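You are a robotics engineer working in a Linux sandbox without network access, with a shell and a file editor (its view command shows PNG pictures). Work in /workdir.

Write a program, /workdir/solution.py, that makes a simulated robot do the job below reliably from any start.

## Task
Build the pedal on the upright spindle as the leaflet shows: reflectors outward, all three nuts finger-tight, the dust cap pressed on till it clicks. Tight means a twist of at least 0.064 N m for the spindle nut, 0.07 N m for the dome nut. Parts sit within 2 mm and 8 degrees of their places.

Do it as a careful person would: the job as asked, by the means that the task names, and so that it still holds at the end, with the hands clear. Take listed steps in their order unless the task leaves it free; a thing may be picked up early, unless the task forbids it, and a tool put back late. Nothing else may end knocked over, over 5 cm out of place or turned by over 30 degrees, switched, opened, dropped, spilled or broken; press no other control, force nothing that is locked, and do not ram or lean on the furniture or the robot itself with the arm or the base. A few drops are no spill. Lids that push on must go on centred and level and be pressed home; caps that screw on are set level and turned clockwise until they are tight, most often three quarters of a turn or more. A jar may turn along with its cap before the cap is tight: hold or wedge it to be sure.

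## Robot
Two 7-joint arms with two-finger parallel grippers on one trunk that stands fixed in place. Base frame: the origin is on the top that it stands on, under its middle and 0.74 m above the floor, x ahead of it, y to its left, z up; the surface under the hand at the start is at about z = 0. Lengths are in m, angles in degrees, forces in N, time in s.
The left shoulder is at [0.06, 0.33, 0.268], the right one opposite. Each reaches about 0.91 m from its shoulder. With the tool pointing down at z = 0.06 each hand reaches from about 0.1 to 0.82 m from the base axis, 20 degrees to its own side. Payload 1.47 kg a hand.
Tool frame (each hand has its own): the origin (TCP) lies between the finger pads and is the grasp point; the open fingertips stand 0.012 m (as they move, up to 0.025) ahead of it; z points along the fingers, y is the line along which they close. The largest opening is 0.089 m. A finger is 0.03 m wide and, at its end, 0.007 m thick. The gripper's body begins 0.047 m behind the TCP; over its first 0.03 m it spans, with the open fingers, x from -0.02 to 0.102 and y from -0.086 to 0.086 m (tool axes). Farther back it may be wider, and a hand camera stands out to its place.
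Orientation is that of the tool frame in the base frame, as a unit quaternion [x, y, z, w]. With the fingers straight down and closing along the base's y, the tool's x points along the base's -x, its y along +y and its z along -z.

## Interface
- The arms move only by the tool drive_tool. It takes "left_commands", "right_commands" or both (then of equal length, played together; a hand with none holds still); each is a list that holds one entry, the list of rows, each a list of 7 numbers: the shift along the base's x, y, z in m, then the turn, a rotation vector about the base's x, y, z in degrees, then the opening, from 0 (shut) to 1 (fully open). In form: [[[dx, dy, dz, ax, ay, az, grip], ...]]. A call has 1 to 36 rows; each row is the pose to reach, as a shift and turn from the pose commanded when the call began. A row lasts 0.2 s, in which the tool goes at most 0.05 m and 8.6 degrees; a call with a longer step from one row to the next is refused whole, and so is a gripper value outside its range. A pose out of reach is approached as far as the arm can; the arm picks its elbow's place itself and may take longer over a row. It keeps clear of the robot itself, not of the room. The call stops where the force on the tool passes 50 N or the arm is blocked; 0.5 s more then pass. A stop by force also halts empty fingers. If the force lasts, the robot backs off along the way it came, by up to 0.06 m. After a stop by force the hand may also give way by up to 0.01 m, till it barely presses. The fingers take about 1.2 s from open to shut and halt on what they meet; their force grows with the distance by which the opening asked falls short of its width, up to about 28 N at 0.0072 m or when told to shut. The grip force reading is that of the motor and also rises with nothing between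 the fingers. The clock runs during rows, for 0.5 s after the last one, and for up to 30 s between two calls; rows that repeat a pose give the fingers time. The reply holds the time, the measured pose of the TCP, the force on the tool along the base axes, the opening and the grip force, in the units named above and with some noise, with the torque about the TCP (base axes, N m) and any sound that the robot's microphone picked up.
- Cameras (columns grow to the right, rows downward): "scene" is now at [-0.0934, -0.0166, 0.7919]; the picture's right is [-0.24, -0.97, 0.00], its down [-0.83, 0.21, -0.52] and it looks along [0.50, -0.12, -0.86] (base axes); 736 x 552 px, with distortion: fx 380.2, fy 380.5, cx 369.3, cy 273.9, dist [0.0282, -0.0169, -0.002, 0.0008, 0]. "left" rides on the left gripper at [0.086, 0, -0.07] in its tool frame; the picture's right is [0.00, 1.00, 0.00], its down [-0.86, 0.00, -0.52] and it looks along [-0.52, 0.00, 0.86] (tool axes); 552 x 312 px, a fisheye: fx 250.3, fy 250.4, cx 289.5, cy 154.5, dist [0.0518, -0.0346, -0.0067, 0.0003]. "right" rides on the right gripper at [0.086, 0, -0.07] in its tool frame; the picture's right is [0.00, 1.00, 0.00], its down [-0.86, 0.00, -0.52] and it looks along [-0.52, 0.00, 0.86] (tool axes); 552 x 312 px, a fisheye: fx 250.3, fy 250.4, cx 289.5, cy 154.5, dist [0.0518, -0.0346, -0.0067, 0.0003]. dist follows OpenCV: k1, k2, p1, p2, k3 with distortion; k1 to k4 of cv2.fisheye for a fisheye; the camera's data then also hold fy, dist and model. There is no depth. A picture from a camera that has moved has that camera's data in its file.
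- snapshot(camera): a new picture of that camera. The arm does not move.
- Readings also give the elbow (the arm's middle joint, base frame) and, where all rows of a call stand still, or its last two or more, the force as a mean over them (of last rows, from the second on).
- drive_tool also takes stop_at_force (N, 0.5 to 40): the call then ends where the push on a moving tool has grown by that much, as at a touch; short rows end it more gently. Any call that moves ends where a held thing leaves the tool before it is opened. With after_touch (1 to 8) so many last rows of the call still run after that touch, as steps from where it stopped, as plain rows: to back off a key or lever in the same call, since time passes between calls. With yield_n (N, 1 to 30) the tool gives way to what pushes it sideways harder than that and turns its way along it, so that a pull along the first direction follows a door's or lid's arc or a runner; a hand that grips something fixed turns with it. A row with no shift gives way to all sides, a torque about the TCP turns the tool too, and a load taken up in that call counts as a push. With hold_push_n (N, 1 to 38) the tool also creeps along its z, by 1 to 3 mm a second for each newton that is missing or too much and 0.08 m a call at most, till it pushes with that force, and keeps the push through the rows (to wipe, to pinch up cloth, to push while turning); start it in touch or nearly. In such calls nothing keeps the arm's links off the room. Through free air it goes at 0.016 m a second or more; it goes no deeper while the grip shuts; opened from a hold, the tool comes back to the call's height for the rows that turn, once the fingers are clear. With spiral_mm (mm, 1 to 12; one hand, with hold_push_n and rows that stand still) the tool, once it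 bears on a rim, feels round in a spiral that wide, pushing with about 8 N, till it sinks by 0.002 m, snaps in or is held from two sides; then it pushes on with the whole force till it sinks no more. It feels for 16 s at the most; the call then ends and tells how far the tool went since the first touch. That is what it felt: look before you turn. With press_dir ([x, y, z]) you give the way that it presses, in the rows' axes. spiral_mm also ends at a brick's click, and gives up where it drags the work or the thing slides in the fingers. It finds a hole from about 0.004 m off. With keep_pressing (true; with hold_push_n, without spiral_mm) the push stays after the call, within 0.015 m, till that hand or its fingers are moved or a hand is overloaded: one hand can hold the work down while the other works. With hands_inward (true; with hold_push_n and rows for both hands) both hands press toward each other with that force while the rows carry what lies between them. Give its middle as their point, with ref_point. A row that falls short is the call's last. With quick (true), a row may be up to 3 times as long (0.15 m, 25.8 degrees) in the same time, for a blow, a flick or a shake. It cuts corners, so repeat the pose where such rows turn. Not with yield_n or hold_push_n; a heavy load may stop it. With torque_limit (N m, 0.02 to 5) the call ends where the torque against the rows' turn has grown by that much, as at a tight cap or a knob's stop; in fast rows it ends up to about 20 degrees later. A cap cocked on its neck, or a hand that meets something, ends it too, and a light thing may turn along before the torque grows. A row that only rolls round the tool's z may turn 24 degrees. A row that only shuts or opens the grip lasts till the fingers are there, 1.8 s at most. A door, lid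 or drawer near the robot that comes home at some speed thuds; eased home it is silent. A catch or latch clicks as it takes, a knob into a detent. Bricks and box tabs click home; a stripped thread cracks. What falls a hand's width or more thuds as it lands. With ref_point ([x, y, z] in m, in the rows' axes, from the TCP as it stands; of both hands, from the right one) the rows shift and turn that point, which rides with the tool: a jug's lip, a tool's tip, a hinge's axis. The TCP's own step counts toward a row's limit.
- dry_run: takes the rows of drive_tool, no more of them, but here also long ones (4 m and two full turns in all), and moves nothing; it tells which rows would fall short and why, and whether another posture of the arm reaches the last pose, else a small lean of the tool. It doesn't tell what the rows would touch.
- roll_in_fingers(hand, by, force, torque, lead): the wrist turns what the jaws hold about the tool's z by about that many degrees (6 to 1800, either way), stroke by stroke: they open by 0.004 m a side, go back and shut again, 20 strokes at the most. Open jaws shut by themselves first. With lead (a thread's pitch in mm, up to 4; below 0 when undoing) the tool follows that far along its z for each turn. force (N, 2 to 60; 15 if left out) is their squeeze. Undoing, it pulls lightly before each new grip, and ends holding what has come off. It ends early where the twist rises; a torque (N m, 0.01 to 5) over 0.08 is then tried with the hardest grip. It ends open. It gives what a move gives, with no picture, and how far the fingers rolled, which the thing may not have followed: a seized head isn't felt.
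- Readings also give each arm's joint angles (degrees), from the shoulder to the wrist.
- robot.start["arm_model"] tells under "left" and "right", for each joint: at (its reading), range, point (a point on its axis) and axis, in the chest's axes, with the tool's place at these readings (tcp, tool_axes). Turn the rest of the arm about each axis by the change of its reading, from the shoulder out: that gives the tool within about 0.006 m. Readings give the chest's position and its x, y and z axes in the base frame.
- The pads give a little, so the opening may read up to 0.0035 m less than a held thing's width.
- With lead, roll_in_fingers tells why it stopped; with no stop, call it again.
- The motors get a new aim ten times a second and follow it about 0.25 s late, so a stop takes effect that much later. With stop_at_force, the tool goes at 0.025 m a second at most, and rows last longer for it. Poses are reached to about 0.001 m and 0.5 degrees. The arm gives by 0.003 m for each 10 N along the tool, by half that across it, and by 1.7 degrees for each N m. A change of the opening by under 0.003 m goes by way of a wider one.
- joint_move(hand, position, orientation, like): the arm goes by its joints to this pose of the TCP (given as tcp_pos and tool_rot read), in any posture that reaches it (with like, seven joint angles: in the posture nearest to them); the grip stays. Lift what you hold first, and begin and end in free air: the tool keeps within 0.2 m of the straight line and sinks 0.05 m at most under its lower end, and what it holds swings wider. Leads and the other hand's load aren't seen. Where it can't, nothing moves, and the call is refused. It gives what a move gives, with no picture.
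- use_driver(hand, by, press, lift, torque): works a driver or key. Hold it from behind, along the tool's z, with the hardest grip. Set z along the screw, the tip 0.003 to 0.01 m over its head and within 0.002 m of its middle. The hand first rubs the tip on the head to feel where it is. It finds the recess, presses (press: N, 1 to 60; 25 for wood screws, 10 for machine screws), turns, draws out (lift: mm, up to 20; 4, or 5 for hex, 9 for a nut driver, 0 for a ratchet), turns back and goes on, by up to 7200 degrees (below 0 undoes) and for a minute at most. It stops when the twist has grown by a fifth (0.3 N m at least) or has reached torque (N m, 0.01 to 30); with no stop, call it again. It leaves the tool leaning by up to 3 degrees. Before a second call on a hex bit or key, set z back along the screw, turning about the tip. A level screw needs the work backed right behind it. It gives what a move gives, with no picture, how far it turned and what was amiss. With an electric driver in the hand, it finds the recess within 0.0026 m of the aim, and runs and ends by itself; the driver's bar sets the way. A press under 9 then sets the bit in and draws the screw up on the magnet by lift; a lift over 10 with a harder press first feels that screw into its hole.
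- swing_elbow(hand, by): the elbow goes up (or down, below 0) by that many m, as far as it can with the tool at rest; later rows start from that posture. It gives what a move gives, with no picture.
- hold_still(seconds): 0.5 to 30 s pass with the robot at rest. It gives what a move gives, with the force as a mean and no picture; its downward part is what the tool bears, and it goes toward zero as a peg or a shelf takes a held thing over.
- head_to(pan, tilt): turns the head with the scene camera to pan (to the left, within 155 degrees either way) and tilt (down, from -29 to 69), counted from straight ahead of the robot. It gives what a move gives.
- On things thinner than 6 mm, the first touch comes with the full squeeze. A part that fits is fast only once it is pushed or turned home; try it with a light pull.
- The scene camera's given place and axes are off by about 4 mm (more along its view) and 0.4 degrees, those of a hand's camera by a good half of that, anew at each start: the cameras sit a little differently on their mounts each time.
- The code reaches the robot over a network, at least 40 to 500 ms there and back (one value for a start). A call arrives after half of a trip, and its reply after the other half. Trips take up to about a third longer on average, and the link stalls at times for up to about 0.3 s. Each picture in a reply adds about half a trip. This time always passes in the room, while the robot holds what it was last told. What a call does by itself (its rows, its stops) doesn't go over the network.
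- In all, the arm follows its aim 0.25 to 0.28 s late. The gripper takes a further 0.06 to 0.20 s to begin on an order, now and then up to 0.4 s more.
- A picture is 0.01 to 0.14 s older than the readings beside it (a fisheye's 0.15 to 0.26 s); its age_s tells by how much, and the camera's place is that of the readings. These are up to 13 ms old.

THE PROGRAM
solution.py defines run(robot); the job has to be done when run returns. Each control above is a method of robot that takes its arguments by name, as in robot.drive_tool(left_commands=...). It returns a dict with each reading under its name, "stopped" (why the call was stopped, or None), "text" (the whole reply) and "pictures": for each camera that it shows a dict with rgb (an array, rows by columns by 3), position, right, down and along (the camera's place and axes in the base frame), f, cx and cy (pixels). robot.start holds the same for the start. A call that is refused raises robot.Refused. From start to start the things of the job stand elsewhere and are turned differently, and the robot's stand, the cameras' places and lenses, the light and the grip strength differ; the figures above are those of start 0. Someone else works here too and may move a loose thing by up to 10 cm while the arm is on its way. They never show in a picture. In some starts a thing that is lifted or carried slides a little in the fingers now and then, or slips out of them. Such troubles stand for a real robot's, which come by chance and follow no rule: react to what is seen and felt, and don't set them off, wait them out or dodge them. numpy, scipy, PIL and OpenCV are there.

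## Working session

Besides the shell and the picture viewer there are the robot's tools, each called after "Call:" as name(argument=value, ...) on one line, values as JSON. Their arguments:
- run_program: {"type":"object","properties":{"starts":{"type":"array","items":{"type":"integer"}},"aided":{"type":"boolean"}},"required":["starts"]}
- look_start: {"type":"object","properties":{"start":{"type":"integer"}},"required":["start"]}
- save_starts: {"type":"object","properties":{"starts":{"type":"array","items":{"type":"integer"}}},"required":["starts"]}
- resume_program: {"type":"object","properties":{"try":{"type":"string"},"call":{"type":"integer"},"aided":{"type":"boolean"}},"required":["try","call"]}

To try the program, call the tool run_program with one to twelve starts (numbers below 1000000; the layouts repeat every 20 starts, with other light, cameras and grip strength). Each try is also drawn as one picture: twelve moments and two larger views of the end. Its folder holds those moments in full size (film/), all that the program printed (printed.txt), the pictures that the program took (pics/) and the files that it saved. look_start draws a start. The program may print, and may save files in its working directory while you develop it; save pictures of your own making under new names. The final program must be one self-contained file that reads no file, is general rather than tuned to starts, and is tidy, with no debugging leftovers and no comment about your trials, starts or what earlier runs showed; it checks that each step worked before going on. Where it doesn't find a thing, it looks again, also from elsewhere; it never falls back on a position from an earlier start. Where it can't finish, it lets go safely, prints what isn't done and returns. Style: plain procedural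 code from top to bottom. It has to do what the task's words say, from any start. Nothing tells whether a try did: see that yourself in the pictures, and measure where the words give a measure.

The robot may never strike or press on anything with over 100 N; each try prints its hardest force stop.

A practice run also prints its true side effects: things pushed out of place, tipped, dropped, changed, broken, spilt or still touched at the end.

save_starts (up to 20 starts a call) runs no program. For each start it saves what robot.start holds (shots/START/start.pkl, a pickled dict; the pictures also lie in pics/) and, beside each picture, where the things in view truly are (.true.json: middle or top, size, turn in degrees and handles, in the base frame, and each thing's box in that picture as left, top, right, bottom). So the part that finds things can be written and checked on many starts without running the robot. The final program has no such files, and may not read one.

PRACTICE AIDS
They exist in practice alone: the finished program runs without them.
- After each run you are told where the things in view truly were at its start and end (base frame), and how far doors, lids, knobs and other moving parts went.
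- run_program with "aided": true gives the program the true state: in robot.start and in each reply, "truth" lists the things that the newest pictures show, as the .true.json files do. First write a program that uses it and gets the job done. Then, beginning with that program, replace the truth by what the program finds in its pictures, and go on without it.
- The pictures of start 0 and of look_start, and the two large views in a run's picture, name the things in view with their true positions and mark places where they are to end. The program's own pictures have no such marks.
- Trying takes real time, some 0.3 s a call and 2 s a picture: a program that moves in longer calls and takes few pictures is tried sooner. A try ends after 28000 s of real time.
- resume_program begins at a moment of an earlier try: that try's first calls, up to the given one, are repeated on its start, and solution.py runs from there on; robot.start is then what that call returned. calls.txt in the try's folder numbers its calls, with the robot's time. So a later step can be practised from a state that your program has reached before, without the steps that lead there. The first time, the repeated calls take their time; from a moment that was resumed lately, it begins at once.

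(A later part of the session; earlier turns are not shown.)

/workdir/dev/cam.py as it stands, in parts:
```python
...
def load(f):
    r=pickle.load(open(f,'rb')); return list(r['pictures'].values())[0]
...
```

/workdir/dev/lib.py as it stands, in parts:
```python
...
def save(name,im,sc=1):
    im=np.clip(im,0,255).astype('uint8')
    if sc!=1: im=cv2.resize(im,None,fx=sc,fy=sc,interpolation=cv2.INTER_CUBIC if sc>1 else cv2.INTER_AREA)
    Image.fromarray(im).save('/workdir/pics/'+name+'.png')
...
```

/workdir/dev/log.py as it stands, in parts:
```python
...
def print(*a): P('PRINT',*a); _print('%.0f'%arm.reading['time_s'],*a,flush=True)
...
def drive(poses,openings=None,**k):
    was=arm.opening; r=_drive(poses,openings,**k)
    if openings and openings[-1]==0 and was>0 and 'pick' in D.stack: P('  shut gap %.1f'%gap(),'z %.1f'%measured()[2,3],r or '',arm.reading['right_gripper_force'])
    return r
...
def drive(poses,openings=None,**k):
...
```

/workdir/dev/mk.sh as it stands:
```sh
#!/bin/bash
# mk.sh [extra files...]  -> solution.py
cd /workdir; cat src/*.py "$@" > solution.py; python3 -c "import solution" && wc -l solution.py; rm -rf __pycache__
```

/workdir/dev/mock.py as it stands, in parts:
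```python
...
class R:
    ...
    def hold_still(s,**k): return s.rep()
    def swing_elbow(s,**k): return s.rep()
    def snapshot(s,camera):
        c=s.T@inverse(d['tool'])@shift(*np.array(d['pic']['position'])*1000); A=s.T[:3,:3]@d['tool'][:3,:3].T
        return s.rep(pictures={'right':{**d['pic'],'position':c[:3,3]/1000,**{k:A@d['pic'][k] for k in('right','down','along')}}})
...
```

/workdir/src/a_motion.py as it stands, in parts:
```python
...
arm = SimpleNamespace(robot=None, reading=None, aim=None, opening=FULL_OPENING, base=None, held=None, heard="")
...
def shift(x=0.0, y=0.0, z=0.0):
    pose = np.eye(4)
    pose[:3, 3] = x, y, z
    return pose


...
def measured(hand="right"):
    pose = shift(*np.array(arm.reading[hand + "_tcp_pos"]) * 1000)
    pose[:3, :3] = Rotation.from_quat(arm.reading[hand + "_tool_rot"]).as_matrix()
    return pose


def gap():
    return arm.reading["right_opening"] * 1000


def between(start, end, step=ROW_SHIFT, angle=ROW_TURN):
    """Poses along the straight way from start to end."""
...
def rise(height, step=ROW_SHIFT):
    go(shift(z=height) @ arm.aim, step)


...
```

View /workdir/pics/pv.png

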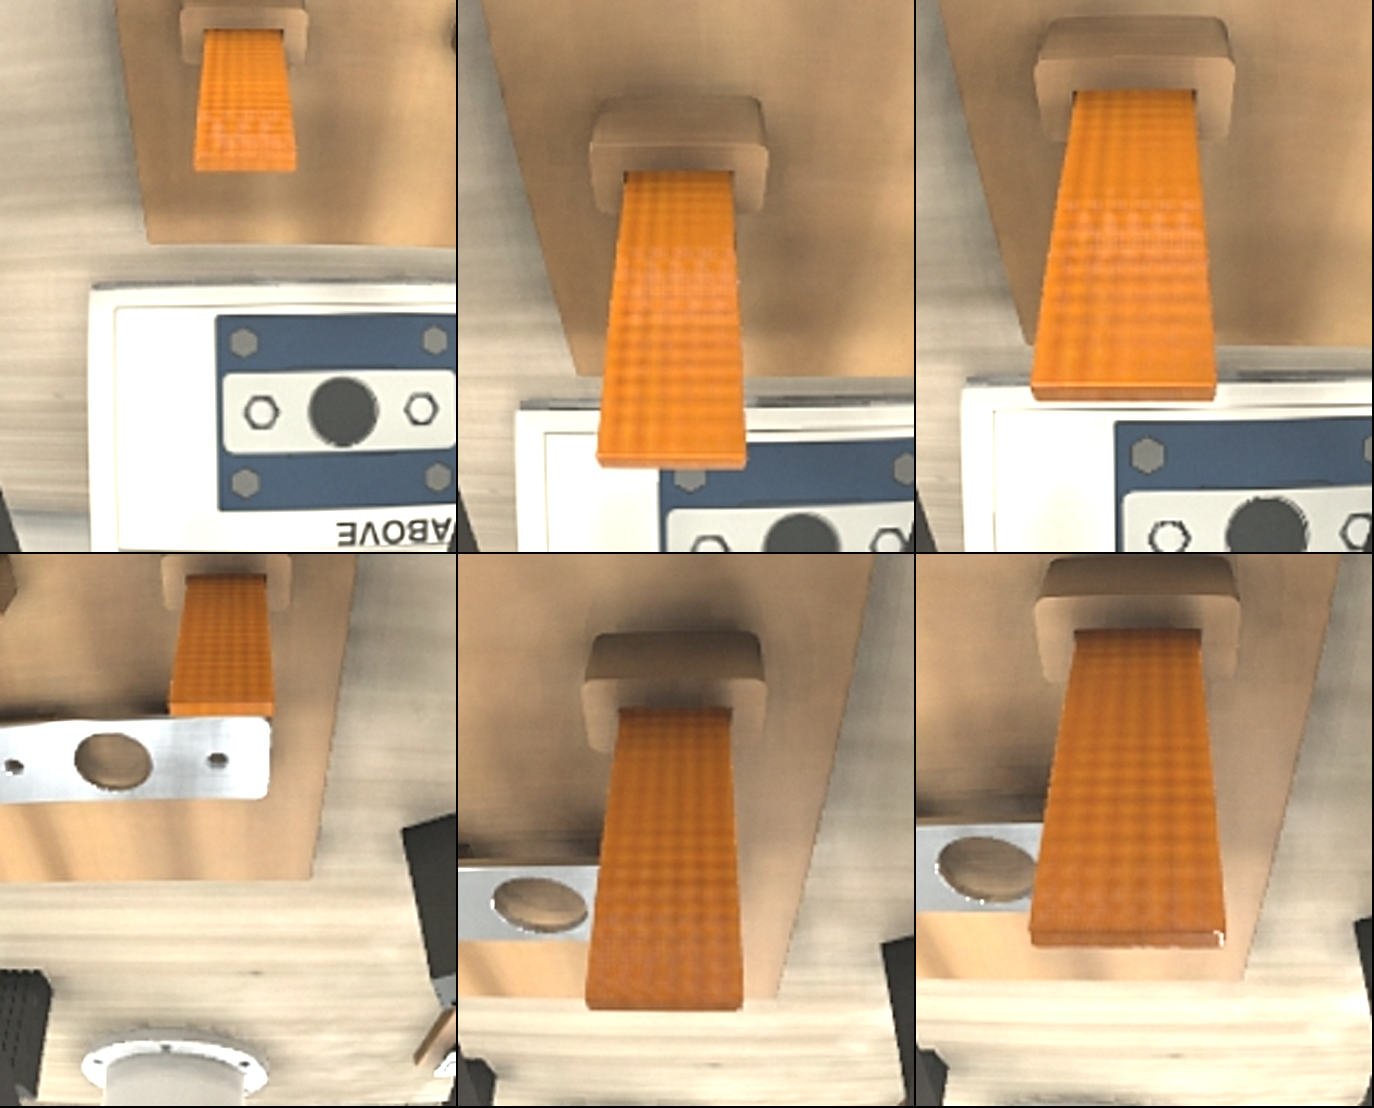

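```bash
cd /workdir && cat dev/show.sh; dev/show.sh 041_start105 1130 1225 190; echo; dev/show.sh 041_start105 1505 1560 190; echo; dev/show.sh 041_start109 225 300 190; echo; dev/show.sh 041_start113 765 825 190; echo;  dev/show.sh 041_start110 1165 1240 190
```

```text
#!/bin/bash
# show.sh run_start from to
awk -v a=${2:-0} -v b=${3:-99999} '($1+0>=a && $1+0<=b) || $1+0==0' /workdir/runs/$1/log.txt | grep -v "> *{} *{'stops so far': '[^']*'} " | sed -e "s/{'stops so far': '[^']*'}//" -e 's/  */ /g' -e 's/\[ /[/g' -e "s/{'stop_at_force': \([0-9.]*\)}/f\1/" -e 's/true-bel/tb/' -e 's/ force b* *z/ z/' | cut -c1-${4:-190}
1132.8 seat view 146 tread THERE pedal 89.2 [0.4 1.1] match 1.00 tone 2.43 raised -0.5 turned 0.2 off [0. -0.2] 
1141.5 > swing_elbow {'by': 0.3} z 80.4 side [-0.2 -0.1] F [0.0, 0.5, 0.3] T [0.01, 0.01, -0.01] gap 12.1 
1147.7 close end plate views 149 n 3 [224.5 -285.2 19.2] yaw 90 tilt 0 match 0.96 
1147.7 grip yaw 90 lean 0 point [0. 0. 17.2] roll 130 clear [6, 6]
1155.2 > swing_elbow {'by': 0.3} z 80.0 side [0.2 0.1] F [-0.3, -0.1, 0.5] T [0.0, -0.03, -0.04] gap 38.2 
1160.3 > f5 row 4 (right hand): the arm was blocked (forearm on something outside); the commanded pose {'the right forearm leant on something, up to 49 N': '', 'hardest press of base, trunk 
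1161.2 > {} {'hardest press of base, trunk or arm so far': '48 N'} z 83.4 side [0.2 -0.4] F [0.7, -0.3, -0.1] T [-0.01, 0.0, -0.03] gap 38.2 
1161.2 TROUBLE a finger met something beside the end plate
1161.2 PRINT Trying again: a finger met something beside the end plate.
1162.8 > {} {'hardest press of base, trunk or arm so far': '48 N'} z 83.0 side [-0.4 4. ] F [0.1, 0.3, 0.8] T [0.01, 0.01, 0.01] gap 38.2 
1164.0 > swing_elbow {'by': 0.3} {'hardest press of base, trunk or arm so far': '48 N'} z 83.3 side [0.6 0.6] F [0.4, 0.1, 1.2] T [0.02, 0.02, -0.02] gap 38.2 
1164.8 > {} {'hardest press of base, trunk or arm so far': '48 N'} z 79.0 side [0.1 -0.2] F [1.1, 0.9, -0.4] T [-0.05, -0.03, 0.04] gap 38.2 
1165.7 > {} {'hardest press of base, trunk or arm so far': '48 N'} z 79.0 side [0. 0.] F [0.3, -0.4, -0.2] T [-0.01, 0.0, -0.05] gap 38.2 
1168.7 > {} {'hardest press of base, trunk or arm so far': '48 N'} z 79.0 side [32.3 -12.5] F [0.0, 0.0, -0.2] T [-0.02, -0.03, 0.02] gap 38.2 
1170.4 > swing_elbow {'by': 0.3} {'hardest press of base, trunk or arm so far': '48 N'} z 79.0 side [0.1 0. ] F [-0.1, -0.2, 0.3] T [0.0, 0.0, 0.0] gap 38.2 
1171.2 > {} {'hardest press of base, trunk or arm so far': '48 N'} z 78.9 side [-0.1 0. ] F [-0.8, 0.2, -0.2] T [0.03, 0.0, -0.02] gap 38.2 
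1175.9 > {} {'hardest press of base, trunk or arm so far': '48 N'} z 79.6 side [-32.7 12.2] F [0.1, 0.0, 0.3] T [-0.01, 0.01, -0.02] gap 38.2 
1176.8 > swing_elbow {'by': 0.3} {'hardest press of base, trunk or arm so far': '48 N'} z 79.5 side [-0.1 0.1] F [-0.2, -0.4, -0.4] T [0.02, 0.0, -0.01] gap 38.2 
1177.6 > {} {'hardest press of base, trunk or arm so far': '48 N'} z 79.5 side [0. 0.] F [0.2, -0.5, -0.4] T [0.02, 0.0, -0.01] gap 38.2 
1177.6 close end plate views 153 n 3 [224.5 -285.3 19.2] yaw 90 tilt 0 match 0.95 
1177.6 grip yaw -90 lean 0 point [0. 0. 17.2] roll -37 clear [5, 6]
1179.1 > {} {'hardest press of base, trunk or arm so far': '48 N'} z 79.5 side [0. 0.] F [0.0, 0.6, -1.1] T [0.0, 0.0, 0.0] gap 38.2 
1180.4 > {} {'hardest press of base, trunk or arm so far': '48 N'} z 79.4 side [0.2 0.2] F [0.1, -0.1, -0.7] T [0.02, 0.01, 0.05] gap 38.2 
1181.3 > swing_elbow {'by': 0.3} {'hardest press of base, trunk or arm so far': '48 N'} z 79.4 side [-0.1 0.1] F [0.9, 0.2, 0.6] T [0.01, -0.03, -0.03] gap 38.2 
1182.1 > {} {'hardest press of base, trunk or arm so far': '48 N'} z 69.0 side [0.1 -0.1] F [-0.2, -0.7, -0.9] T [0.01, -0.02, -0.06] gap 38.2 
1182.9 > {} {'hardest press of base, trunk or arm so far': '48 N'} z 69.2 side [0. 0.] F [0.5, -0.4, 0.5] T [0.02, 0.0, -0.04] gap 38.2 
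1184.1 > {} {'hardest press of base, trunk or arm so far': '48 N'} z 69.1 side [0.2 0. ] F [-0.3, 0.2, -0.8] T [0.0, 0.0, 0.0] gap 38.2 
1186.9 > f5 row 6 (right hand): the arm was blocked (forearm on something outside); the commanded pose {'the right forearm leant on something, up to 48 N': '', 'hardest press of base, trunk 
1187.8 > {} {'hardest press of base, trunk or arm so far': '48 N'} z 82.7 side [0.3 0.2] F [-0.1, 0.2, -0.3] T [-0.01, 0.05, 0.02] gap 38.2 
1187.8 TROUBLE a finger met something beside the end plate
1187.8 PRINT Trying again: a finger met something beside the end plate.
1189.2 > {} {'hardest press of base, trunk or arm so far': '48 N'} z 83.0 side [-1.5 4.5] F [-0.8, 0.1, -0.7] T [0.0, -0.02, 0.0] gap 38.2 
1190.7 > swing_elbow {'by': 0.3} {'hardest press of base, trunk or arm so far': '48 N'} z 82.9 side [0. 0.] F [0.4, 0.3, -0.3] T [0.01, 0.0, 0.0] gap 38.2 
1191.5 > {} {'hardest press of base, trunk or arm so far': '48 N'} z 78.9 side [-0.2 0. ] F [0.3, -0.9, 0.1] T [0.01, 0.0, 0.02] gap 38.2 
1192.4 > {} {'hardest press of base, trunk or arm so far': '48 N'} z 79.1 side [0.1 0.1] F [0.9, 0.6, -0.6] T [0.0, 0.03, -0.02] gap 38.2 
1195.4 > {} {'hardest press of base, trunk or arm so far': '48 N'} z 79.7 side [0.9 0.1] F [-0.5, -0.8, 1.2] T [0.0, -0.01, 0.02] gap 38.2 
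1196.5 > swing_elbow {'by': 0.3} {'hardest press of base, trunk or arm so far': '48 N'} z 78.7 side [-0.5 -0.3] F [0.8, 0.5, -0.4] T [0.0, -0.02, 0.02] gap 38.2 
1197.3 > {} {'hardest press of base, trunk or arm so far': '48 N'} z 78.7 side [0.2 0. ] F [0.0, 0.1, -0.2] T [0.04, -0.02, 0.0] gap 38.2 
1201.9 > {} {'hardest press of base, trunk or arm so far': '48 N'} z 79.6 side [26.2 22.2] F [-1.1, 0.4, -0.5] T [-0.05, 0.0, 0.0] gap 38.2 
1203.1 > swing_elbow {'by': 0.3} {'hardest press of base, trunk or arm so far': '48 N'} z 79.1 side [0.3 0.1] F [0.4, 0.3, -0.3] T [0.02, -0.02, -0.01] gap 38.2 
1203.9 > {} {'hardest press of base, trunk or arm so far': '48 N'} z 79.2 side [0. 0.1] F [-0.1, -0.3, 0.0] T [-0.02, 0.0, 0.0] gap 38.2 
1203.9 close end plate views 157 n 3 [224.5 -285.2 19.3] yaw 90 tilt 0 match 0.96 
1203.9 grip yaw -270 lean 10 point [-14. 0. 22.2] roll 117 clear [6, 6]
1205.3 > {} {'hardest press of base, trunk or arm so far': '48 N'} z 79.2 side [0. 0.] F [-0.2, 0.3, -0.2] T [-0.01, -0.01, 0.01] gap 38.2 
1209.6 > {} {'hardest press of base, trunk or arm so far': '48 N'} z 79.5 side [-27. -32.1] F [-0.1, -0.2, 0.0] T [-0.03, -0.02, 0.04] gap 38.2 
1210.8 > swing_elbow {'by': 0.3} {'hardest press of base, trunk or arm so far': '48 N'} z 79.4 side [-0.1 0. ] F [-0.2, 0.0, 0.9] T [0.05, 0.0, 0.01] gap 38.2 
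1211.7 > {} {'hardest press of base, trunk or arm so far': '48 N'} z 58.7 side [0.4 -0.4] F [-0.2, -0.5, 0.1] T [-0.02, 0.01, 0.01] gap 38.2 
1212.5 > {} {'hardest press of base, trunk or arm so far': '48 N'} z 58.6 side [-0.1 0. ] F [0.0, -0.3, 0.4] T [0.0, 0.01, -0.02] gap 38.2 
1213.5 > {} {'hardest press of base, trunk or arm so far': '48 N'} z 58.7 side [0. -0.1] F [-1.3, 0.6, -0.2] T [-0.02, 0.01, 0.01] gap 38.2 
1214.8 > f5 {'hardest press of base, trunk or arm so far': '48 N'} z 46.8 side [0.1 0.5] F [-0.2, 1.3, -0.8] T [0.0, -0.02, -0.02] gap 38.2 
1215.6 > {} {'hardest press of base, trunk or arm so far': '48 N'} z 46.0 side [0.1 -0.1] F [0.8, -0.1, 1.8] T [0.01, -0.01, 0.01] gap 38.2 
1218.2 > f2 {'hardest press of base, trunk or arm so far': '48 N'} z 40.9 side [-0.1 0.1] F [0.5, 1.1, -0.6] T [0.0, 0.01, 0.05] gap 38.2 
1220.0 > {} {'hardest press of base, trunk or arm so far': '48 N'} z 40.9 side [0. 0.] F [-0.1, -0.2, 0.4] T [0.04, 0.01, 0.0] gap 28.7 
1221.3 > {} {'hardest press of base, trunk or arm so far': '48 N'} z 52.6 side [0.9 -0.1] F [0.5, -0.8, 0.0] T [-0.04, 0.02, -0.02] gap 28.7 foot [225.6 -285.3 29.7] 
1222.1 > {} {'hardest press of base, trunk or arm so far': '48 N'} z 64.7 side [-0.1 -0.2] F [0.8, 0.9, -0.4] T [0.01, 0.01, -0.01] gap 28.7 foot [225.5 -285.5 41.8] 
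1223.0 > {} {'hardest press of base, trunk or arm so far': '48 N'} z 64.4 side [-0.2 0. ] F [0.3, -0.5, -0.2] T [0.01, 0.01, -0.02] gap 28.7 foot [225.3 -285.5 41.5] 
1223.0 held view 161 0.61 d [0. 0.1 0. ] rot [0. -0.1 -0.1] foot [225.2 -285.5 41.5] 
1223.0 picked gap 28.7 lean [0. -0.] foot [225.2 -285.5 41.5] 

1506.0 > {} {'hardest press of base, trunk or arm so far': '48 N'} z 73.2 side [0.7 1.1] F [0.5, 0.0, 0.6] T [0.01, 0.0, 0.01] gap 0.1 
1506.9 > {} {'hardest press of base, trunk or arm so far': '48 N'} z 72.8 side [0. 1.2] F [-0.4, -0.1, -0.2] T [-0.01, -0.02, 0.01] gap 0.1 
1509.9 > {} {'hardest press of base, trunk or arm so far': '48 N'} z 74.2 side [35. -0.9] F [0.6, 0.6, -1.0] T [0.02, 0.0, -0.03] gap 0.1 
1510.7 > {} {'hardest press of base, trunk or arm so far': '48 N'} z 74.2 side [-0.2 0. ] F [0.0, 0.4, 0.1] T [-0.01, -0.02, -0.01] gap 0.1 
1515.4 > {} {'hardest press of base, trunk or arm so far': '48 N'} z 89.3 side [-45.6 -20.5] F [0.0, -0.1, -0.7] T [-0.02, -0.01, 0.01] gap 0.1 
1516.4 > swing_elbow {'by': 0.3} {'hardest press of base, trunk or arm so far': '48 N'} z 88.5 side [-0.1 0. ] F [0.9, -0.5, 0.3] T [0.0, 0.01, 0.0] gap 0.1 
1517.6 > {} {'hardest press of base, trunk or arm so far': '48 N'} z 72.5 side [0.1 0.8] F [-0.1, -0.8, 1.3] T [-0.02, 0.02, 0.0] gap 0.1 
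1518.5 > {} {'hardest press of base, trunk or arm so far': '48 N'} z 72.4 side [0. 0.] F [-0.2, 0.1, -0.8] T [-0.01, 0.01, 0.04] gap 0.1 
1518.5 close dome nut views 175 n 3 [320.5 -382.2 16.5] yaw 24 tilt 0 match 0.95 
1518.5 grip None
1518.5 grip yaw -111 lean -15 point [0. 0. 18.6] roll -32 clear [6, 6]
1520.5 > {} {'hardest press of base, trunk or arm so far': '48 N'} z 72.4 side [0. -0.1] F [-0.2, 1.0, -0.1] T [0.02, 0.01, -0.02] gap 20.7 
1524.1 > {} {'hardest press of base, trunk or arm so far': '48 N'} z 173.9 side [30.9 -8.2] F [0.0, -1.1, -0.1] T [0.02, -0.01, -0.01] gap 20.7 
1525.8 > swing_elbow {'by': 0.3} {'hardest press of base, trunk or arm so far': '48 N'} z 173.8 side [-0.2 0.4] F [0.8, 0.3, -0.6] T [0.01, 0.0, -0.01] gap 20.7 
1527.1 > {} {'hardest press of base, trunk or arm so far': '48 N'} z 62.2 side [-0.6 0.1] F [0.2, -0.1, 0.6] T [-0.01, 0.0, -0.01] gap 20.7 
1527.9 > {} {'hardest press of base, trunk or arm so far': '48 N'} z 62.3 side [-0.2 0. ] F [0.4, 0.5, -0.9] T [0.0, -0.05, 0.05] gap 20.7 
1527.9 TROUBLE the dome nut is not where it was
1527.9 PRINT Trying again: the dome nut is not where it was.
1530.0 > {} {'hardest press of base, trunk or arm so far': '48 N'} z 82.9 side [5.5 30.6] F [0.5, -0.3, 0.1] T [0.02, 0.03, -0.02] gap 20.7 
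1530.9 > {} {'hardest press of base, trunk or arm so far': '48 N'} z 82.9 side [0. -0.1] F [0.4, -0.2, 0.5] T [0.0, -0.02, 0.02] gap 20.7 
1533.8 > {} {'hardest press of base, trunk or arm so far': '48 N'} z 82.4 side [-31.7 -11.5] F [1.1, -0.2, -0.7] T [-0.01, 0.0, 0.0] gap 20.7 
1535.2 > swing_elbow {'by': 0.3} {'hardest press of base, trunk or arm so far': '48 N'} z 82.3 side [0.1 0.1] F [-0.6, 0.3, -0.5] T [0.0, -0.03, 0.02] gap 20.7 
1536.0 > {} {'hardest press of base, trunk or arm so far': '48 N'} z 81.2 side [-0.6 -0.8] F [0.6, -0.4, -0.2] T [-0.02, -0.01, 0.02] gap 20.7 
1536.8 > {} {'hardest press of base, trunk or arm so far': '48 N'} z 81.5 side [-0.4 0.4] F [0.9, 0.3, 0.3] T [0.01, -0.02, -0.02] gap 20.7 
1543.8 > {} {'hardest press of base, trunk or arm so far': '48 N'} z 115.5 side [-1.4 -12. ] F [-0.4, -0.1, 0.1] T [0.01, 0.01, 0.0] gap 20.7 
1545.5 > swing_elbow {'by': 0.3} {'hardest press of base, trunk or arm so far': '48 N'} z 115.8 side [0.4 -0.5] F [-0.6, -0.3, 0.3] T [0.0, 0.03, 0.02] gap 20.7 
1546.3 > {} {'hardest press of base, trunk or arm so far': '48 N'} z 81.7 side [0.2 -0.1] F [0.6, 0.4, -0.7] T [0.0, -0.03, 0.01] gap 20.7 
1547.2 > {} {'hardest press of base, trunk or arm so far': '48 N'} z 81.9 side [0. 0.] F [-0.1, -0.2, 1.0] T [0.0, 0.01, -0.01] gap 20.7 
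1547.2 close dome nut views 179 n 3 [318.3 -381.5 6.5] yaw 17 tilt 0 match 0.95 
1547.2 grip None
1547.2 grip yaw -88 lean -15 point [7. 0. 18.6] roll -58 clear [6, 6]
1548.8 > {} {'hardest press of base, trunk or arm so far': '48 N'} z 81.9 side [0. -0.1] F [-0.4, 0.3, 0.1] T [0.01, 0.02, 0.04] gap 20.7 
1552.9 > {} {'hardest press of base, trunk or arm so far': '48 N'} z 170.5 side [24.7 -11.5] F [-0.9, 0.3, 0.8] T [-0.01, 0.0, -0.01] gap 20.7 
1554.7 > swing_elbow {'by': 0.3} {'hardest press of base, trunk or arm so far': '48 N'} z 170.2 side [-0.1 0.1] F [0.8, -0.3, 0.2] T [0.0, 0.01, 0.01] gap 20.7 
1555.9 > {} {'hardest press of base, trunk or arm so far': '48 N'} z 54.3 side [-0.7 0.4] F [-0.5, -0.8, -1.0] T [0.01, -0.03, 0.01] gap 20.7 
1556.7 > {} {'hardest press of base, trunk or arm so far': '48 N'} z 54.6 side [0.1 0. ] F [-0.2, 0.2, 0.2] T [0.0, 0.03, 0.03] gap 20.7 
1557.8 > {} {'hardest press of base, trunk or arm so far': '48 N'} z 54.4 side [1. -0.4] F [0.3, 0.5, 0.3] T [-0.02, 0.03, 0.0] gap 20.7 
1559.4 > f5 {'hardest press of base, trunk or arm so far': '48 N'} z 32.1 side [0.5 0.6] F [0.1, 0.5, -0.6] T [0.02, 0.01, 0.0] gap 20.7 

 225.3 > swing_elbow {'by': 0.3} z 145.4 side [0. 0.1] F [0.6, 0.2, 0.3] T [-0.01, 0.02, 0.03] gap 30.1 
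 237.6 > swing_elbow {'by': 0.3} z 141.8 side [0.1 0.1] F [0.5, -0.5, -0.1] T [0.01, 0.04, 0.02] gap 30.1 
 238.6 close barrel views 30 n 3 [147.2 -466.9 41.7] yaw 124 tilt 0 match 1.16 
 238.6 grip yaw -236 lean -0 point [0. 0. 8.] roll -15 clear [6, 6]
 247.4 > swing_elbow {'by': 0.3} z 187.2 side [-0.1 -0.1] F [-0.1, 0.1, -1.4] T [-0.01, 0.02, 0.0] gap 30.1 
 253.9 TROUBLE a finger met something beside the barrel
 253.9 PRINT Trying again: a finger met something beside the barrel.
 268.7 close barrel views 34 n 3 [147.2 -466.9 41.7] yaw 124 tilt 0 match 1.17 
 268.7 grip None
 268.7 grip yaw -236 lean -15 point [0. 0. 8.] roll -3 clear [6, 6]
 286.2 shut gap 20.5 z 75.8 25.4
 289.7 held view 38 0.48 d [-0.4 -0.1 0.2] rot [0.1 -0.3 -0.1] foot [147.5 -466.6 20.7] 
 289.7 picked gap 20.5 lean [0. -0.] foot [147.5 -466.6 20.7] 
 289.7 put_down 0.0

 765.6 held view 88 0.65 d [-0. 0.2 0.1] rot [-0. 0. 0.2] foot [128.6 -161.6 18.5] 
 770.2 > f2.5 row 10 z 69.4 side [0.3 -0.8] F [-1.7, 0.4, 0.2] T [-0.01, 0.0, -0.03] gap 23.9 foot [129.6 -160.7 -0. ] 
 783.0 close tread views 89 n 3 [129.2 -160.6 31. ] yaw 60 tilt 0 match 1.09 
 783.0 grip yaw -120 lean -0 point [0. 0. 13.9] roll -0 clear [6, 6]
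 790.7 TROUBLE a finger met something beside the tread
 790.7 PRINT Trying again: a finger met something beside the tread.
 801.2 close tread views 93 n 3 [129.1 -160.7 31. ] yaw 60 tilt 0 match 1.06 
 801.2 grip yaw -120 lean -15 point [0. 0. 13.9] roll 13 clear [6, 6]
 814.5 shut gap 24.0 z 64.9 27.6
 817.4 held view 97 0.57 d [-0.1 0.3 -0.1] rot [-0.2 -0. 0.4] foot [128.7 -161.2 19.4] 
 817.4 picked gap 24.0 lean [-0. -0.] foot [128.7 -161.2 19.4] 
 823.9 > swing_elbow {'by': 0.3} z 217.1 side [0. 0.1] F [0.3, 0.2, -0.9] T [-0.02, -0.02, 0.0] gap 24.0 foot [247.9 -158.1 152.3] 
 824.8 held view 98 0.59 d [0.3 0.2 0. ] rot [-0.2 0.2 0.2] foot [247.9 -158.6 152.6] 

1173.3 > swing_elbow {'by': 0.3} z 80.4 side [0.2 0. ] F [0.7, -0.4, 0.0] T [0.03, 0.01, 0.02] gap 11.9 
1180.7 > swing_elbow {'by': 0.3} z 80.3 side [0. -0.1] F [0.2, 0.4, -0.6] T [-0.02, -0.02, 0.0] gap 11.9 
1181.6 close end plate views 126 n 3 [220.4 -277.3 19.3] yaw 89 tilt 0 match 0.93 
1181.6 grip yaw 89 lean 0 point [0. 0. 17.2] roll 148 clear [6, 6]
1191.8 > swing_elbow {'by': 0.3} z 80.1 side [0. 0.1] F [-0.2, 0.1, 1.1] T [0.01, 0.02, 0.02] gap 38.1 
1203.3 TROUBLE the hand fell short
1203.3 PRINT Trying again: the hand fell short.
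1207.6 > swing_elbow {'by': 0.3} z 80.1 side [0.1 0.4] F [-0.2, 0.0, 1.3] T [0.0, -0.03, -0.01] gap 38.1 
1213.9 > swing_elbow {'by': 0.3} z 80.1 side [0.1 0. ] F [-0.5, -0.5, 0.2] T [0.01, -0.03, 0.0] gap 38.1 
1220.8 > swing_elbow {'by': 0.3} z 79.5 side [0. -0.1] F [-0.9, 0.1, 0.4] T [0.0, -0.02, 0.01] gap 38.1 
1221.7 close end plate views 130 n 3 [220.3 -277.5 19.3] yaw 89 tilt 0 match 0.96 
1221.7 dry: row 4 (row 4: joint 2, 4 at its end (1 is at the shoulder); short by 0.012 m and 0.0 degrees; another posture of the arm reaches t
1221.7 dry: row 10, 11, 12, 13, 14, 15, 16, 17, 18 (row 10: joint 2, 4 at its end (1 is at the shoulder); short by 0.002 m and 8.0 degrees; an
1221.7 dry: row 12, 15, 16, 17, 18, 19, 20, 21, 22, 23, 24, 25, 26, 27 (row 12: the arm would meet the robot's body; short by 0.0 m and 3.0 de
1221.7 dry: row 4 (row 4: joint 2, 4 at its end (1 is at the shoulder); short by 0.031 m and 0.0 degrees; another posture of the arm reaches t
1221.7 grip None
1221.7 grip yaw -91 lean -15 point [7. 0. 17.2] roll -33 clear [6, 6]
1227.7 > swing_elbow {'by': 0.3} z 80.1 side [-0.3 -0.3] F [0.1, 0.4, 0.6] T [0.01, -0.03, -0.04] gap 38.1 
1236.6 shut gap 29.0 z 38.7 27.5
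1239.9 held view 134 0.65 d [-0.3 0.1 -0.2] rot [0. 0. 0.3] foot [219.5 -277.8 45.7] 
1239.9 picked gap 29.0 lean [-0. 0.] foot [219.5 -277.8 45.7] 
1239.9 put_down 0.0
```

```bash
cd /workdir && python3 dev/sum.py 041_start106 041_start109 041_start110 041_start111 | cut -c1-260
```

```text
== 041_start106
133 large_bearing: in0 sl0 [lar p0 m1.19 t1.8 r0.7]
232 barrel: in0 sl0 [bar p-90 m1.02 t1.3 r0.4]
332 small_bearing: in0 sl0 mend_small_bearing push_down [sma p-90 m0.83 t1.4 r-0.2]
419 washer: in2 sl0 [was p-90 m1.12 t1.4 r0.9]
503 spindle_nut: [spi p-90 m0.89 t1.7 r0.9]
717 tread: close:L SLIDE[-1.2, 0.0, 0.8][-0.0, -12.1, 0.2] put_down close:L put_down SLIDE[-0.1, -0.1, -1.8][0.0, -1.7, -0.2] in1 sl0 [tre p-90 m0.90 t2.3 r-0.5 y-0.1]
927 tread: in0 sl2 [tre p-90 m0.83 t2.3 r-0.4 y-0.1]
1020 reflector: [tre p-91 m0.96 t2.2 r0.2 y1.0] in3 sl0 [ref p-91 m0.74 t2.2 r0.0]
1118 reflector: [tre p-91 m0.88 t2.3 r-0.2 y0.5] in5 sl0 [ref p-91 m1.00 t1.2 r-0.1]
1228 end_plate: [tre p-91 m0.94 t2.3 r0.1 y0.5] [tre p-91 m1.00 t2.2 r-0.3 y0.7] in0 sl0 [end p-92 m0.82 t1.5 r-0.3]
1328 dome_nut: put_down in2 T T push_down [dom p-99 m0.00 t1.5 r-0.8]
1715 dome_nut: in2 T T push_down [dom p-105 m0.00 t1.5 r-1.1]
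1980 dust_cap: square_pedal turn_by [end p-88 m0.79 t1.6 r-0.5] sl0 in1 mend_dust_cap push_down snap [dus p-89 m0.75 t1.8 r0.8] square_pedal
== 041_start109
125 large_bearing: in0 sl0 [lar p-0 m1.27 t1.9 r0.3]
219 barrel: !a finger met something beside the barrel@253 put_down in0 sl0 [bar p90 m1.09 t1.4 r0.0]
402 small_bearing: in0 sl0 mend_small_bearing push_down shake_barrel push_down [sma p90 m0.88 t1.6 r0.3]
527 washer: in1 sl0 [was p89 m1.23 t1.5 r-0.6]
595 spindle_nut: [spi p89 m0.90 t1.8 r0.4]
788 tread: in0 sl0 [tre p91 m1.07 t1.7 r-0.5 y-0.6]
862 tread: in0 sl2 in0 [tre p92 m0.96 t2.3 r-0.7 y-0.5]
952 reflector: [tre p92 m0.89 t2.4 r-0.7 y-0.8] in1 sl0 [ref p93 m1.25 t1.4 r-0.7]
1038 reflector: [tre p93 m0.92 t2.4 r-0.9 y-2.2] in10 sl0 [ref p93 m1.28 t1.3 r-0.5]
1153 end_plate: [tre p93 m1.00 t2.0 r-0.6 y1.3] [tre p94 m0.99 t2.4 r-0.8 y-2.8] in9 sl0 [end p94 m0.85 t1.5 r-1.0]
1279 dome_nut: in2 T T push_down [dom p90 m0.00 t1.5 r-1.0]
1536 dome_nut: in2 T T push_down [dom p86 m0.00 t1.5 r-1.2]
1808 dust_cap: square_pedal turn_by [end p89 m0.79 t1.6 r-0.7] sl0 in2 mend_dust_cap push_down snap [dus p89 m0.74 t1.7 r0.3] square_pedal
== 041_start110
106 large_bearing: in0 sl0 [lar p-0 m1.27 t1.6 r0.3]
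193 barrel: in0 sl0 [bar p89 m1.12 t1.6 r0.3]
264 small_bearing: put_down in0 sl0 mend_small_bearing push_down [sma p89 m0.68 t1.6 r-0.1]
398 washer: in1 sl0 [was p89 m1.11 t1.5 r-1.0]
461 spindle_nut: [spi p89 m0.86 t1.7 r0.3]
658 tread: SLIDE[-1.9, 0.1, 2.1][0.0, -2.4, -0.1] in0 sl0 [tre p89 m1.04 t1.9 r0.4 y-0.7]
727 tread: put_down in0 sl25 [tre p90 m0.97 t2.3 r0.0 y0.1]
971 reflector: [tre p89 m0.83 t2.3 r-0.0 y-0.5] in1 sl0 [ref p90 m1.30 t2.0 r-0.6]
1052 reflector: [tre p89 m1.04 t2.3 r0.1 y0.5] in3 sl0 [ref p89 m1.34 t1.5 r-0.3]
1136 end_plate: [tre p89 m1.12 t1.7 r-0.3 y-1.0] [tre p89 m1.02 t2.3 r-0.0 y-0.3] !the hand fell short@1203 put_down in3 sl0 [end p89 m0.88 t1.6 r-1.0]
1328 dome_nut: SLIDE[-0.2, -0.0, -2.7][0.0, -0.1, -0.0] in1 T T push_down [dom p81 m0.00 t1.6 r-1.1]
1577 dome_nut: thud !the dome nut slipped out of the fingers@1611 take_stock close:L
1740 dome_nut: close:L drag put_down close:L put_down !the dome nut slipped out of the fingers@1972 take_stock
2051 dome_nut: close:NOT search put_down SLIDE[-0.0, 0.1, -1.7][0.0, 0.1, -0.0] in3 T T push_down [dom p74 m0.00 t1.6 r-0.3]
2407 dust_cap: square_pedal turn_by [end p89 m0.81 t1.6 r-0.3] sl0 in2 mend_dust_cap push_down snap pop push_down snap [dus p89 m0.76 t1.6 r-0.1] square_pedal
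== 041_start111
 put_down
229 large_bearing: in0 sl0 [lar p-0 m1.38 t2.1 r-0.2]
321 barrel: in0 sl8 [bar p89 m1.15 t1.6 r0.2]
457 small_bearing: in0 sl0 mend_small_bearing push_down [sma p90 m0.82 t1.4 r4.0] mend_small_bearing push_down [sma p90 m0.71 t1.3 r-0.7]
569 washer: in6 sl0 [was p90 m1.16 t1.6 r-0.1]
676 spindle_nut: [spi p90 m0.92 t1.8 r0.5]
878 tread: close:NOT search close:L put_down in0 sl1 [tre p91 m1.05 t2.0 r-0.2 y-0.6]
1081 tread: in0 sl20 in1 [tre p91 m1.06 t2.0 r-0.4 y-0.4]
1274 reflector: [tre p91 m0.81 t2.4 r-0.4 y-0.3] in1 sl0 [ref p91 m1.11 t1.0 r-0.9]
1374 reflector: [tre p91 m0.92 t2.4 r-0.4 y-0.6] in2 sl0 [ref p92 m1.08 t2.1 r-0.3]
1474 end_plate: [tre p91 m0.97 t2.2 r-0.1 y-0.1] [tre p91 m1.06 t2.4 r-0.2 y-1.3] put_down in8 sl0 [end p92 m0.82 t1.6 r-0.7]
1693 dome_nut: put_down in1 T T push_down [dom p85 m0.00 t1.6 r-0.9]
2041 dome_nut: put_down in2 T T push_down [dom p80 m0.00 t1.6 r-0.5]
2417 dust_cap: square_pedal turn_by [end p89 m0.84 t1.6 r-0.8] sl0 in1 mend_dust_cap push_down snap [dus p89 m0.78 t1.8 r0.1] square_pedal
```

```bash
cd /workdir && grep -E "leant|was blocked" runs/*/log.txt | sed 's/  */ /g' | cut -c1-330 | head -30; grep -n " 11[56][0-9]" runs/041_start105/calls.txt | head -30 | cut -c1-260; ls runs/041_start105/film
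```

```text
runs/023_start15/log.txt:1158.8 > {} {'the right forearm leant on something, up to 5 N': ''} z 49.9 side [-7.4 2. ] F [0.4, -0.2, 0.0] T [-0.03, 0.0, 0.0] gap 20.8 
runs/023_start15/log.txt:1162.8 > {'stop_at_force': 5} {'the right forearm leant on something, up to 4 N': ''} z 29.7 side [ 0.3 -0.4] F [-0.2, -0.3, -0.3] T [0.01, 0.01, 0.02] gap 20.8 
runs/031_start5/log.txt: 683.5 > {} {'the right forearm leant on something, up to 8 N': ''} z 122.6 side [0.4 0. ] F [-0.8, 0.5, 0.9] T [0.03, -0.04, 0.01] gap 33.2 
runs/031_start5/log.txt: 684.3 > {} {'the right forearm leant on something, up to 8 N': ''} z 122.6 side [0. 0.] F [-0.2, -1.3, 0.0] T [0.0, 0.02, 0.03] gap 33.2 
runs/031_start5/log.txt: 687.2 > {} {'the right forearm leant on something, up to 35 N': '', 'hardest press of base, trunk or arm so far': '35 N'} z 121.6 side [-0.8 0.4] F [0.0, 1.0, -0.2] T [0.0, 0.02, 0.01] gap 33.2 
runs/031_start5/log.txt: 695.6 > {'stop_at_force': 5} {'the right forearm leant on something, up to 5 N': '', 'hardest press of base, trunk or arm so far': '35 N'} z 68.4 side [ 0. -0.2] F [0.8, 0.2, 0.4] T [-0.01, 0.01, 0.02] gap 33.2 
runs/031_start7/log.txt:1119.4 > {'stop_at_force': 5} row 32 (right hand): the arm was blocked (forearm on something outside); the commanded pos {'the right forearm leant on something, up to 58 N': '', 'hardest press of base, trunk or arm so far': '57 N', 'stops so far': 1} z 56.7 side [ 7.5 -2. ] F [-0.3, 0.1, 0.7] T [0.03, 0.0
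runs/031_start7/log.txt:1120.1 > {} {'the right forearm leant on something, up to 15 N': '', 'hardest press of base, trunk or arm so far': '57 N', 'stops so far': 1} z 95.1 side [-1.9 0.1] F [-1.2, -0.2, 0.8] T [0.0, 0.0, 0.0] gap 20.9 
runs/031_start7/log.txt:1165.9 > {'stop_at_force': 5} row 33 (right hand): the arm was blocked (forearm on something outside); the commanded pos {'the right forearm leant on something, up to 57 N': '', 'hardest press of base, trunk or arm so far': '57 N', 'stops so far': 2} z 56.6 side [ 7.4 -0.8] F [-0.8, 0.5, -0.8] T [0.01, -0
runs/031_start7/log.txt:1166.9 > {} {'the right forearm leant on something, up to 10 N': '', 'hardest press of base, trunk or arm so far': '57 N', 'stops so far': 2} z 94.2 side [-1.2 0.9] F [0.2, 0.4, -0.8] T [0.02, 0.01, -0.03] gap 20.9 
runs/035_start13/log.txt: 642.5 > {} {'the right forearm leant on something, up to 4 N': ''} z 182.0 side [32.3 13.5] F [0.1, 0.6, -0.2] T [-0.06, -0.01, 0.02] gap 71.6 
runs/039_start13/log.txt:1063.7 > {} {'the right forearm leant on something, up to 5 N': ''} z 138.5 side [-28.8 1.1] F [0.3, 0.6, 0.3] T [-0.02, -0.01, -0.01] gap 33.6 
runs/040_start9/log.txt:1562.7 > {'hold_push_n': 3} row 12 (right hand): the arm was blocked (arm near the robot's body); the commanded pose i z 52.1 side [-21.5 0.4] F [0.4, 0.3, -0.5] T [0.0, -0.01, 0.0] gap 0.0 
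runs/041_start105/log.txt:1160.3 > {'stop_at_force': 5} row 4 (right hand): the arm was blocked (forearm on something outside); the commanded pose {'the right forearm leant on something, up to 49 N': '', 'hardest press of base, trunk or arm so far': '48 N'} z 43.1 side [ 0.1 -4. ] F [0.1, -0.5, 0.2] T [-0.03, 0.04, -0.03] gap 38
runs/041_start105/log.txt:1186.9 > {'stop_at_force': 5} row 6 (right hand): the arm was blocked (forearm on something outside); the commanded pose {'the right forearm leant on something, up to 48 N': '', 'hardest press of base, trunk or arm so far': '48 N'} z 43.1 side [ 0.8 -4.5] F [0.4, 0.7, 0.3] T [0.04, 0.01, 0.01] gap 38.2 
887:887 1154.3 s drive_tool
888:888 1155.2 s swing_elbow
889:889 1156.0 s drive_tool
890:890 1156.9 s drive_tool
891:891 1157.0 s snapshot
892:892 1157.9 s drive_tool
893:893 1160.3 s drive_tool
894:894 1161.2 s drive_tool
895:895 1161.4 s dry_run
896:896 1161.5 s dry_run
897:897 1162.8 s drive_tool
898:898 1164.0 s swing_elbow
899:899 1164.8 s drive_tool
900:900 1165.7 s drive_tool
901:901 1165.8 s snapshot
902:902 1166.0 s dry_run
903:903 1168.7 s drive_tool
00_0s.png
01_46s.png
02_97s.png
03_164s.png
04_255s.png
05_397s.png
06_663s.png
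07_866s.png
08_1068s.png
09_1320s.png
10_1626s.png
11_1964s.png
```

```bash
cd /workdir && cat > dev/x_lean.py <<'E'


import pickle
def run(robot):
    arm.robot, arm.reading, arm.held = robot, robot.start, None
    arm.reading=robot.hold_still(seconds=0.5)
    arm.aim, arm.opening = measured(), gap()
    arm.base = np.array([60.,-330,0])
    def st(t): print(t,np.round(measured()[:3,3]),arm.reading['right_joint angles'],arm.reading['right_elbow'],arm.reading['stopped'],[k for k in arm.reading if 'leant' in k])
    st('now')
    from PIL import Image
    robot.head_to(pan=-60,tilt=60)
    Image.fromarray(robot.snapshot(camera='scene')['pictures']['scene']['rgb']).save('a.png')
    drive(between(arm.aim,shift(z=48-arm.aim[2,3])@arm.aim,3)); st('low')
    Image.fromarray(robot.snapshot(camera='scene')['pictures']['scene']['rgb']).save('b.png')
    rise(30)
    for by in (0.3,-0.03,-0.03,0.3,0.3):
        arm.reading=robot.swing_elbow(hand='right',by=by); st(by); print(arm.reading['text'][:150].replace('\n',' '))
E
dev/mk.sh dev/x_lean.py; python3 -c "
import pickle;d=pickle.load(open('shots/0/start.pkl','rb'));print(d['arm_model']['right'])"
```

```text
2416 solution.py
{'at': [74.62, -51.9, -37.22, 120.53, -29.22, 102.97, -137.78], 'range': [[-175.0, 175.0], [-116.0, 118.0], [-175.0, 175.0], [-3.0, 181.0], [-175.0, 175.0], [-95.0, 178.0], [-175.0, 175.0]], 'point': [[0.06, -0.33, 0.0], [0.06, -0.33, 0.0], [-0.0011, -0.5523, 0.1808], [0.0363, -0.5358, 0.2137], [0.2973, -0.3497, 0.3571], [0.2973, -0.3497, 0.3571], [0.3536, -0.2984, 0.2603]], 'axis': [[0.0, 0.0, 1.0], [-0.9642, 0.2651, 0.0], [-0.2086, -0.7587, 0.6171], [-0.6689, 0.571, 0.4759], [0.7206, 0.6554, 0.2263], [-0.673, 0.7397, 0.0004], [0.0012, 0.0017, -1.0]], 'slides': [False, False, False, False, False, False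, False], 'tcp': [0.3538, -0.2981, 0.1105], 'tool_axes': [[-1.0, -0.0013, -0.0012], [-0.0013, 1.0, 0.0017], [0.0012, 0.0017, -1.0]]}
```

Call:
resume_program(try="041_start105", call=892, aided=true)

```text
start 105: the program ran to its end; ended at 1166 s after 11 calls; force stops 0; side effects: none; picture: runs/044_start105/film.png
truly, at the start (base frame, m): large bearing middle [0.186, 0.059, 0.025], turned -90.0 degrees; pedal barrel middle [0.344, -0.137, 0.042], turned 133.0 degrees; small bearing middle [0.186, -0.009, 0.025], turned -90.0 degrees; brass washer middle [0.246, 0.059, 0.023], turned -90.0 degrees; pedal end plate middle [0.226, -0.285, 0.019], turned -90.0 degrees; rubber tread middle [0.162, -0.409, 0.031], turned 107.0 degrees; amber reflector middle [0.28, -0.317, 0.041], turned 0.0 degrees; rubber tread middle [0.308, -0.29, 0.041], turned -1.0 degrees; amber reflector middle [0.28, -0.253, 0.041], turned 0.0 degrees; spindle nut middle [0.246, -0.009, 0.025], turned -90.0 degrees; dust cap middle [0.017, -0.208, 0.01], turned 56.0 degrees; dome nut middle [0.142, -0.083, 0.007], turned 137.0 degrees; dome nut middle [0.319, -0.381, 0.007], turned 25.0 degrees; spoke guard middle [0.351, 0.16, 0.077], turned -90.0 degrees; leaflet middle [0.528, -0.097, 0.133], turned -91.0 degrees; shiny twenty-eight-tooth sprocket middle [0.303, 0.16, 0.065], turned -90.0 degrees
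truly, at the end (base frame, m): large bearing middle [0.248, -0.13, 0.039], turned -124.0 degrees; pedal barrel middle [0.248, -0.13, 0.078], turned 89.0 degrees; small bearing middle [0.248, -0.13, 0.118], turned -102.0 degrees; brass washer middle [0.248, -0.13, 0.122], turned -103.0 degrees; pedal end plate middle [0.226, -0.285, 0.019], turned -90.0 degrees; rubber tread middle [0.248, -0.159, 0.08], turned -86.0 degrees; amber reflector middle [0.28, -0.317, 0.041], turned 0.0 degrees; rubber tread middle [0.248, -0.101, 0.077], turned 91.0 degrees; amber reflector middle [0.145, -0.131, 0.002], turned -139.0 degrees; spindle nut middle [0.248, -0.13, 0.126], turned -105.0 degrees; dust cap middle [0.017, -0.208, 0.01], turned 56.0 degrees; dome nut middle [0.142, -0.083, 0.007], turned 137.0 degrees; dome nut middle [0.319, -0.381, 0.007], turned 25.0 degrees; peg board middle [0.258, -0.285, 0.012], turned -90.0 degrees; white seal middle [0.089, -0.505, 0.019], turned -89.0 degrees; ribbed board middle [0.053, -0.505, 0.009], turned -90.0 degrees
now [ 224. -285.   93.] [46.8, -76.9, -46.3, 181.0, -46.5, 76.1, 137.4] [-0.1006, -0.5581, 0.371] None []
low [ 224. -287.   48.] [60.4, -115.2, -87.5, 181.2, -87.1, 115.4, 151.6] [-0.0247, -0.5861, 0.1469] None ['the right forearm leant on something, up to 30 N']
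0.3 [ 224. -285.   78.] [53.8, -83.2, -59.3, 181.0, -59.6, 82.9, 144.5] [-0.0749, -0.5877, 0.3309] None []
time_s: 1162.3 left_tcp_pos: [0.2509, 0.4499, 0.3505] left_tool_rot: [-0.259, 0.966, 0.0, 0.0] left_ft_force: [0.4, 1.0, -0.6] left_wrist_torque: [-0.
-0.03 [ 224. -285.   78.] [56.6, -88.5, -62.9, 180.5, -62.9, 88.1, 146.9] [-0.0636, -0.5993, 0.298] None []
time_s: 1163.3 left_tcp_pos: [0.2509, 0.45, 0.3505] left_tool_rot: [-0.259, 0.966, 0.0, 0.0] left_ft_force: [0.3, 0.3, -0.4] left_wrist_torque: [0.0, 
-0.03 [ 224. -285.   78.] [59.7, -94.0, -65.9, 179.9, -65.9, 94.0, 149.5] [-0.0485, -0.6076, 0.2706] None []
time_s: 1164.3 left_tcp_pos: [0.2509, 0.4499, 0.3505] left_tool_rot: [-0.259, 0.966, 0.0, 0.0] left_ft_force: [0.5, -0.3, -0.7] left_wrist_torque: [0.
0.3 [ 224. -285.   78.] [53.8, -83.5, -59.6, 181.0, -59.8, 83.0, 144.5] [-0.0744, -0.5881, 0.3261] None []
time_s: 1165.4 left_tcp_pos: [0.2509, 0.45, 0.3505] left_tool_rot: [-0.259, 0.966, 0.0, 0.0] left_ft_force: [0.0, 0.4, 0.4] left_wrist_torque: [-0.03,
0.3 [ 224. -285.   78.] [53.7, -83.6, -59.6, 181.0, -59.8, 83.1, 144.4] [-0.0729, -0.5875, 0.3246] None []
time_s: 1166.3 left_tcp_pos: [0.2509, 0.45, 0.3505] left_tool_rot: [-0.259, 0.966, 0.0, 0.0] left_ft_force: [-0.6, 0.6, 0.4] left_wrist_torque: [-0.01
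```

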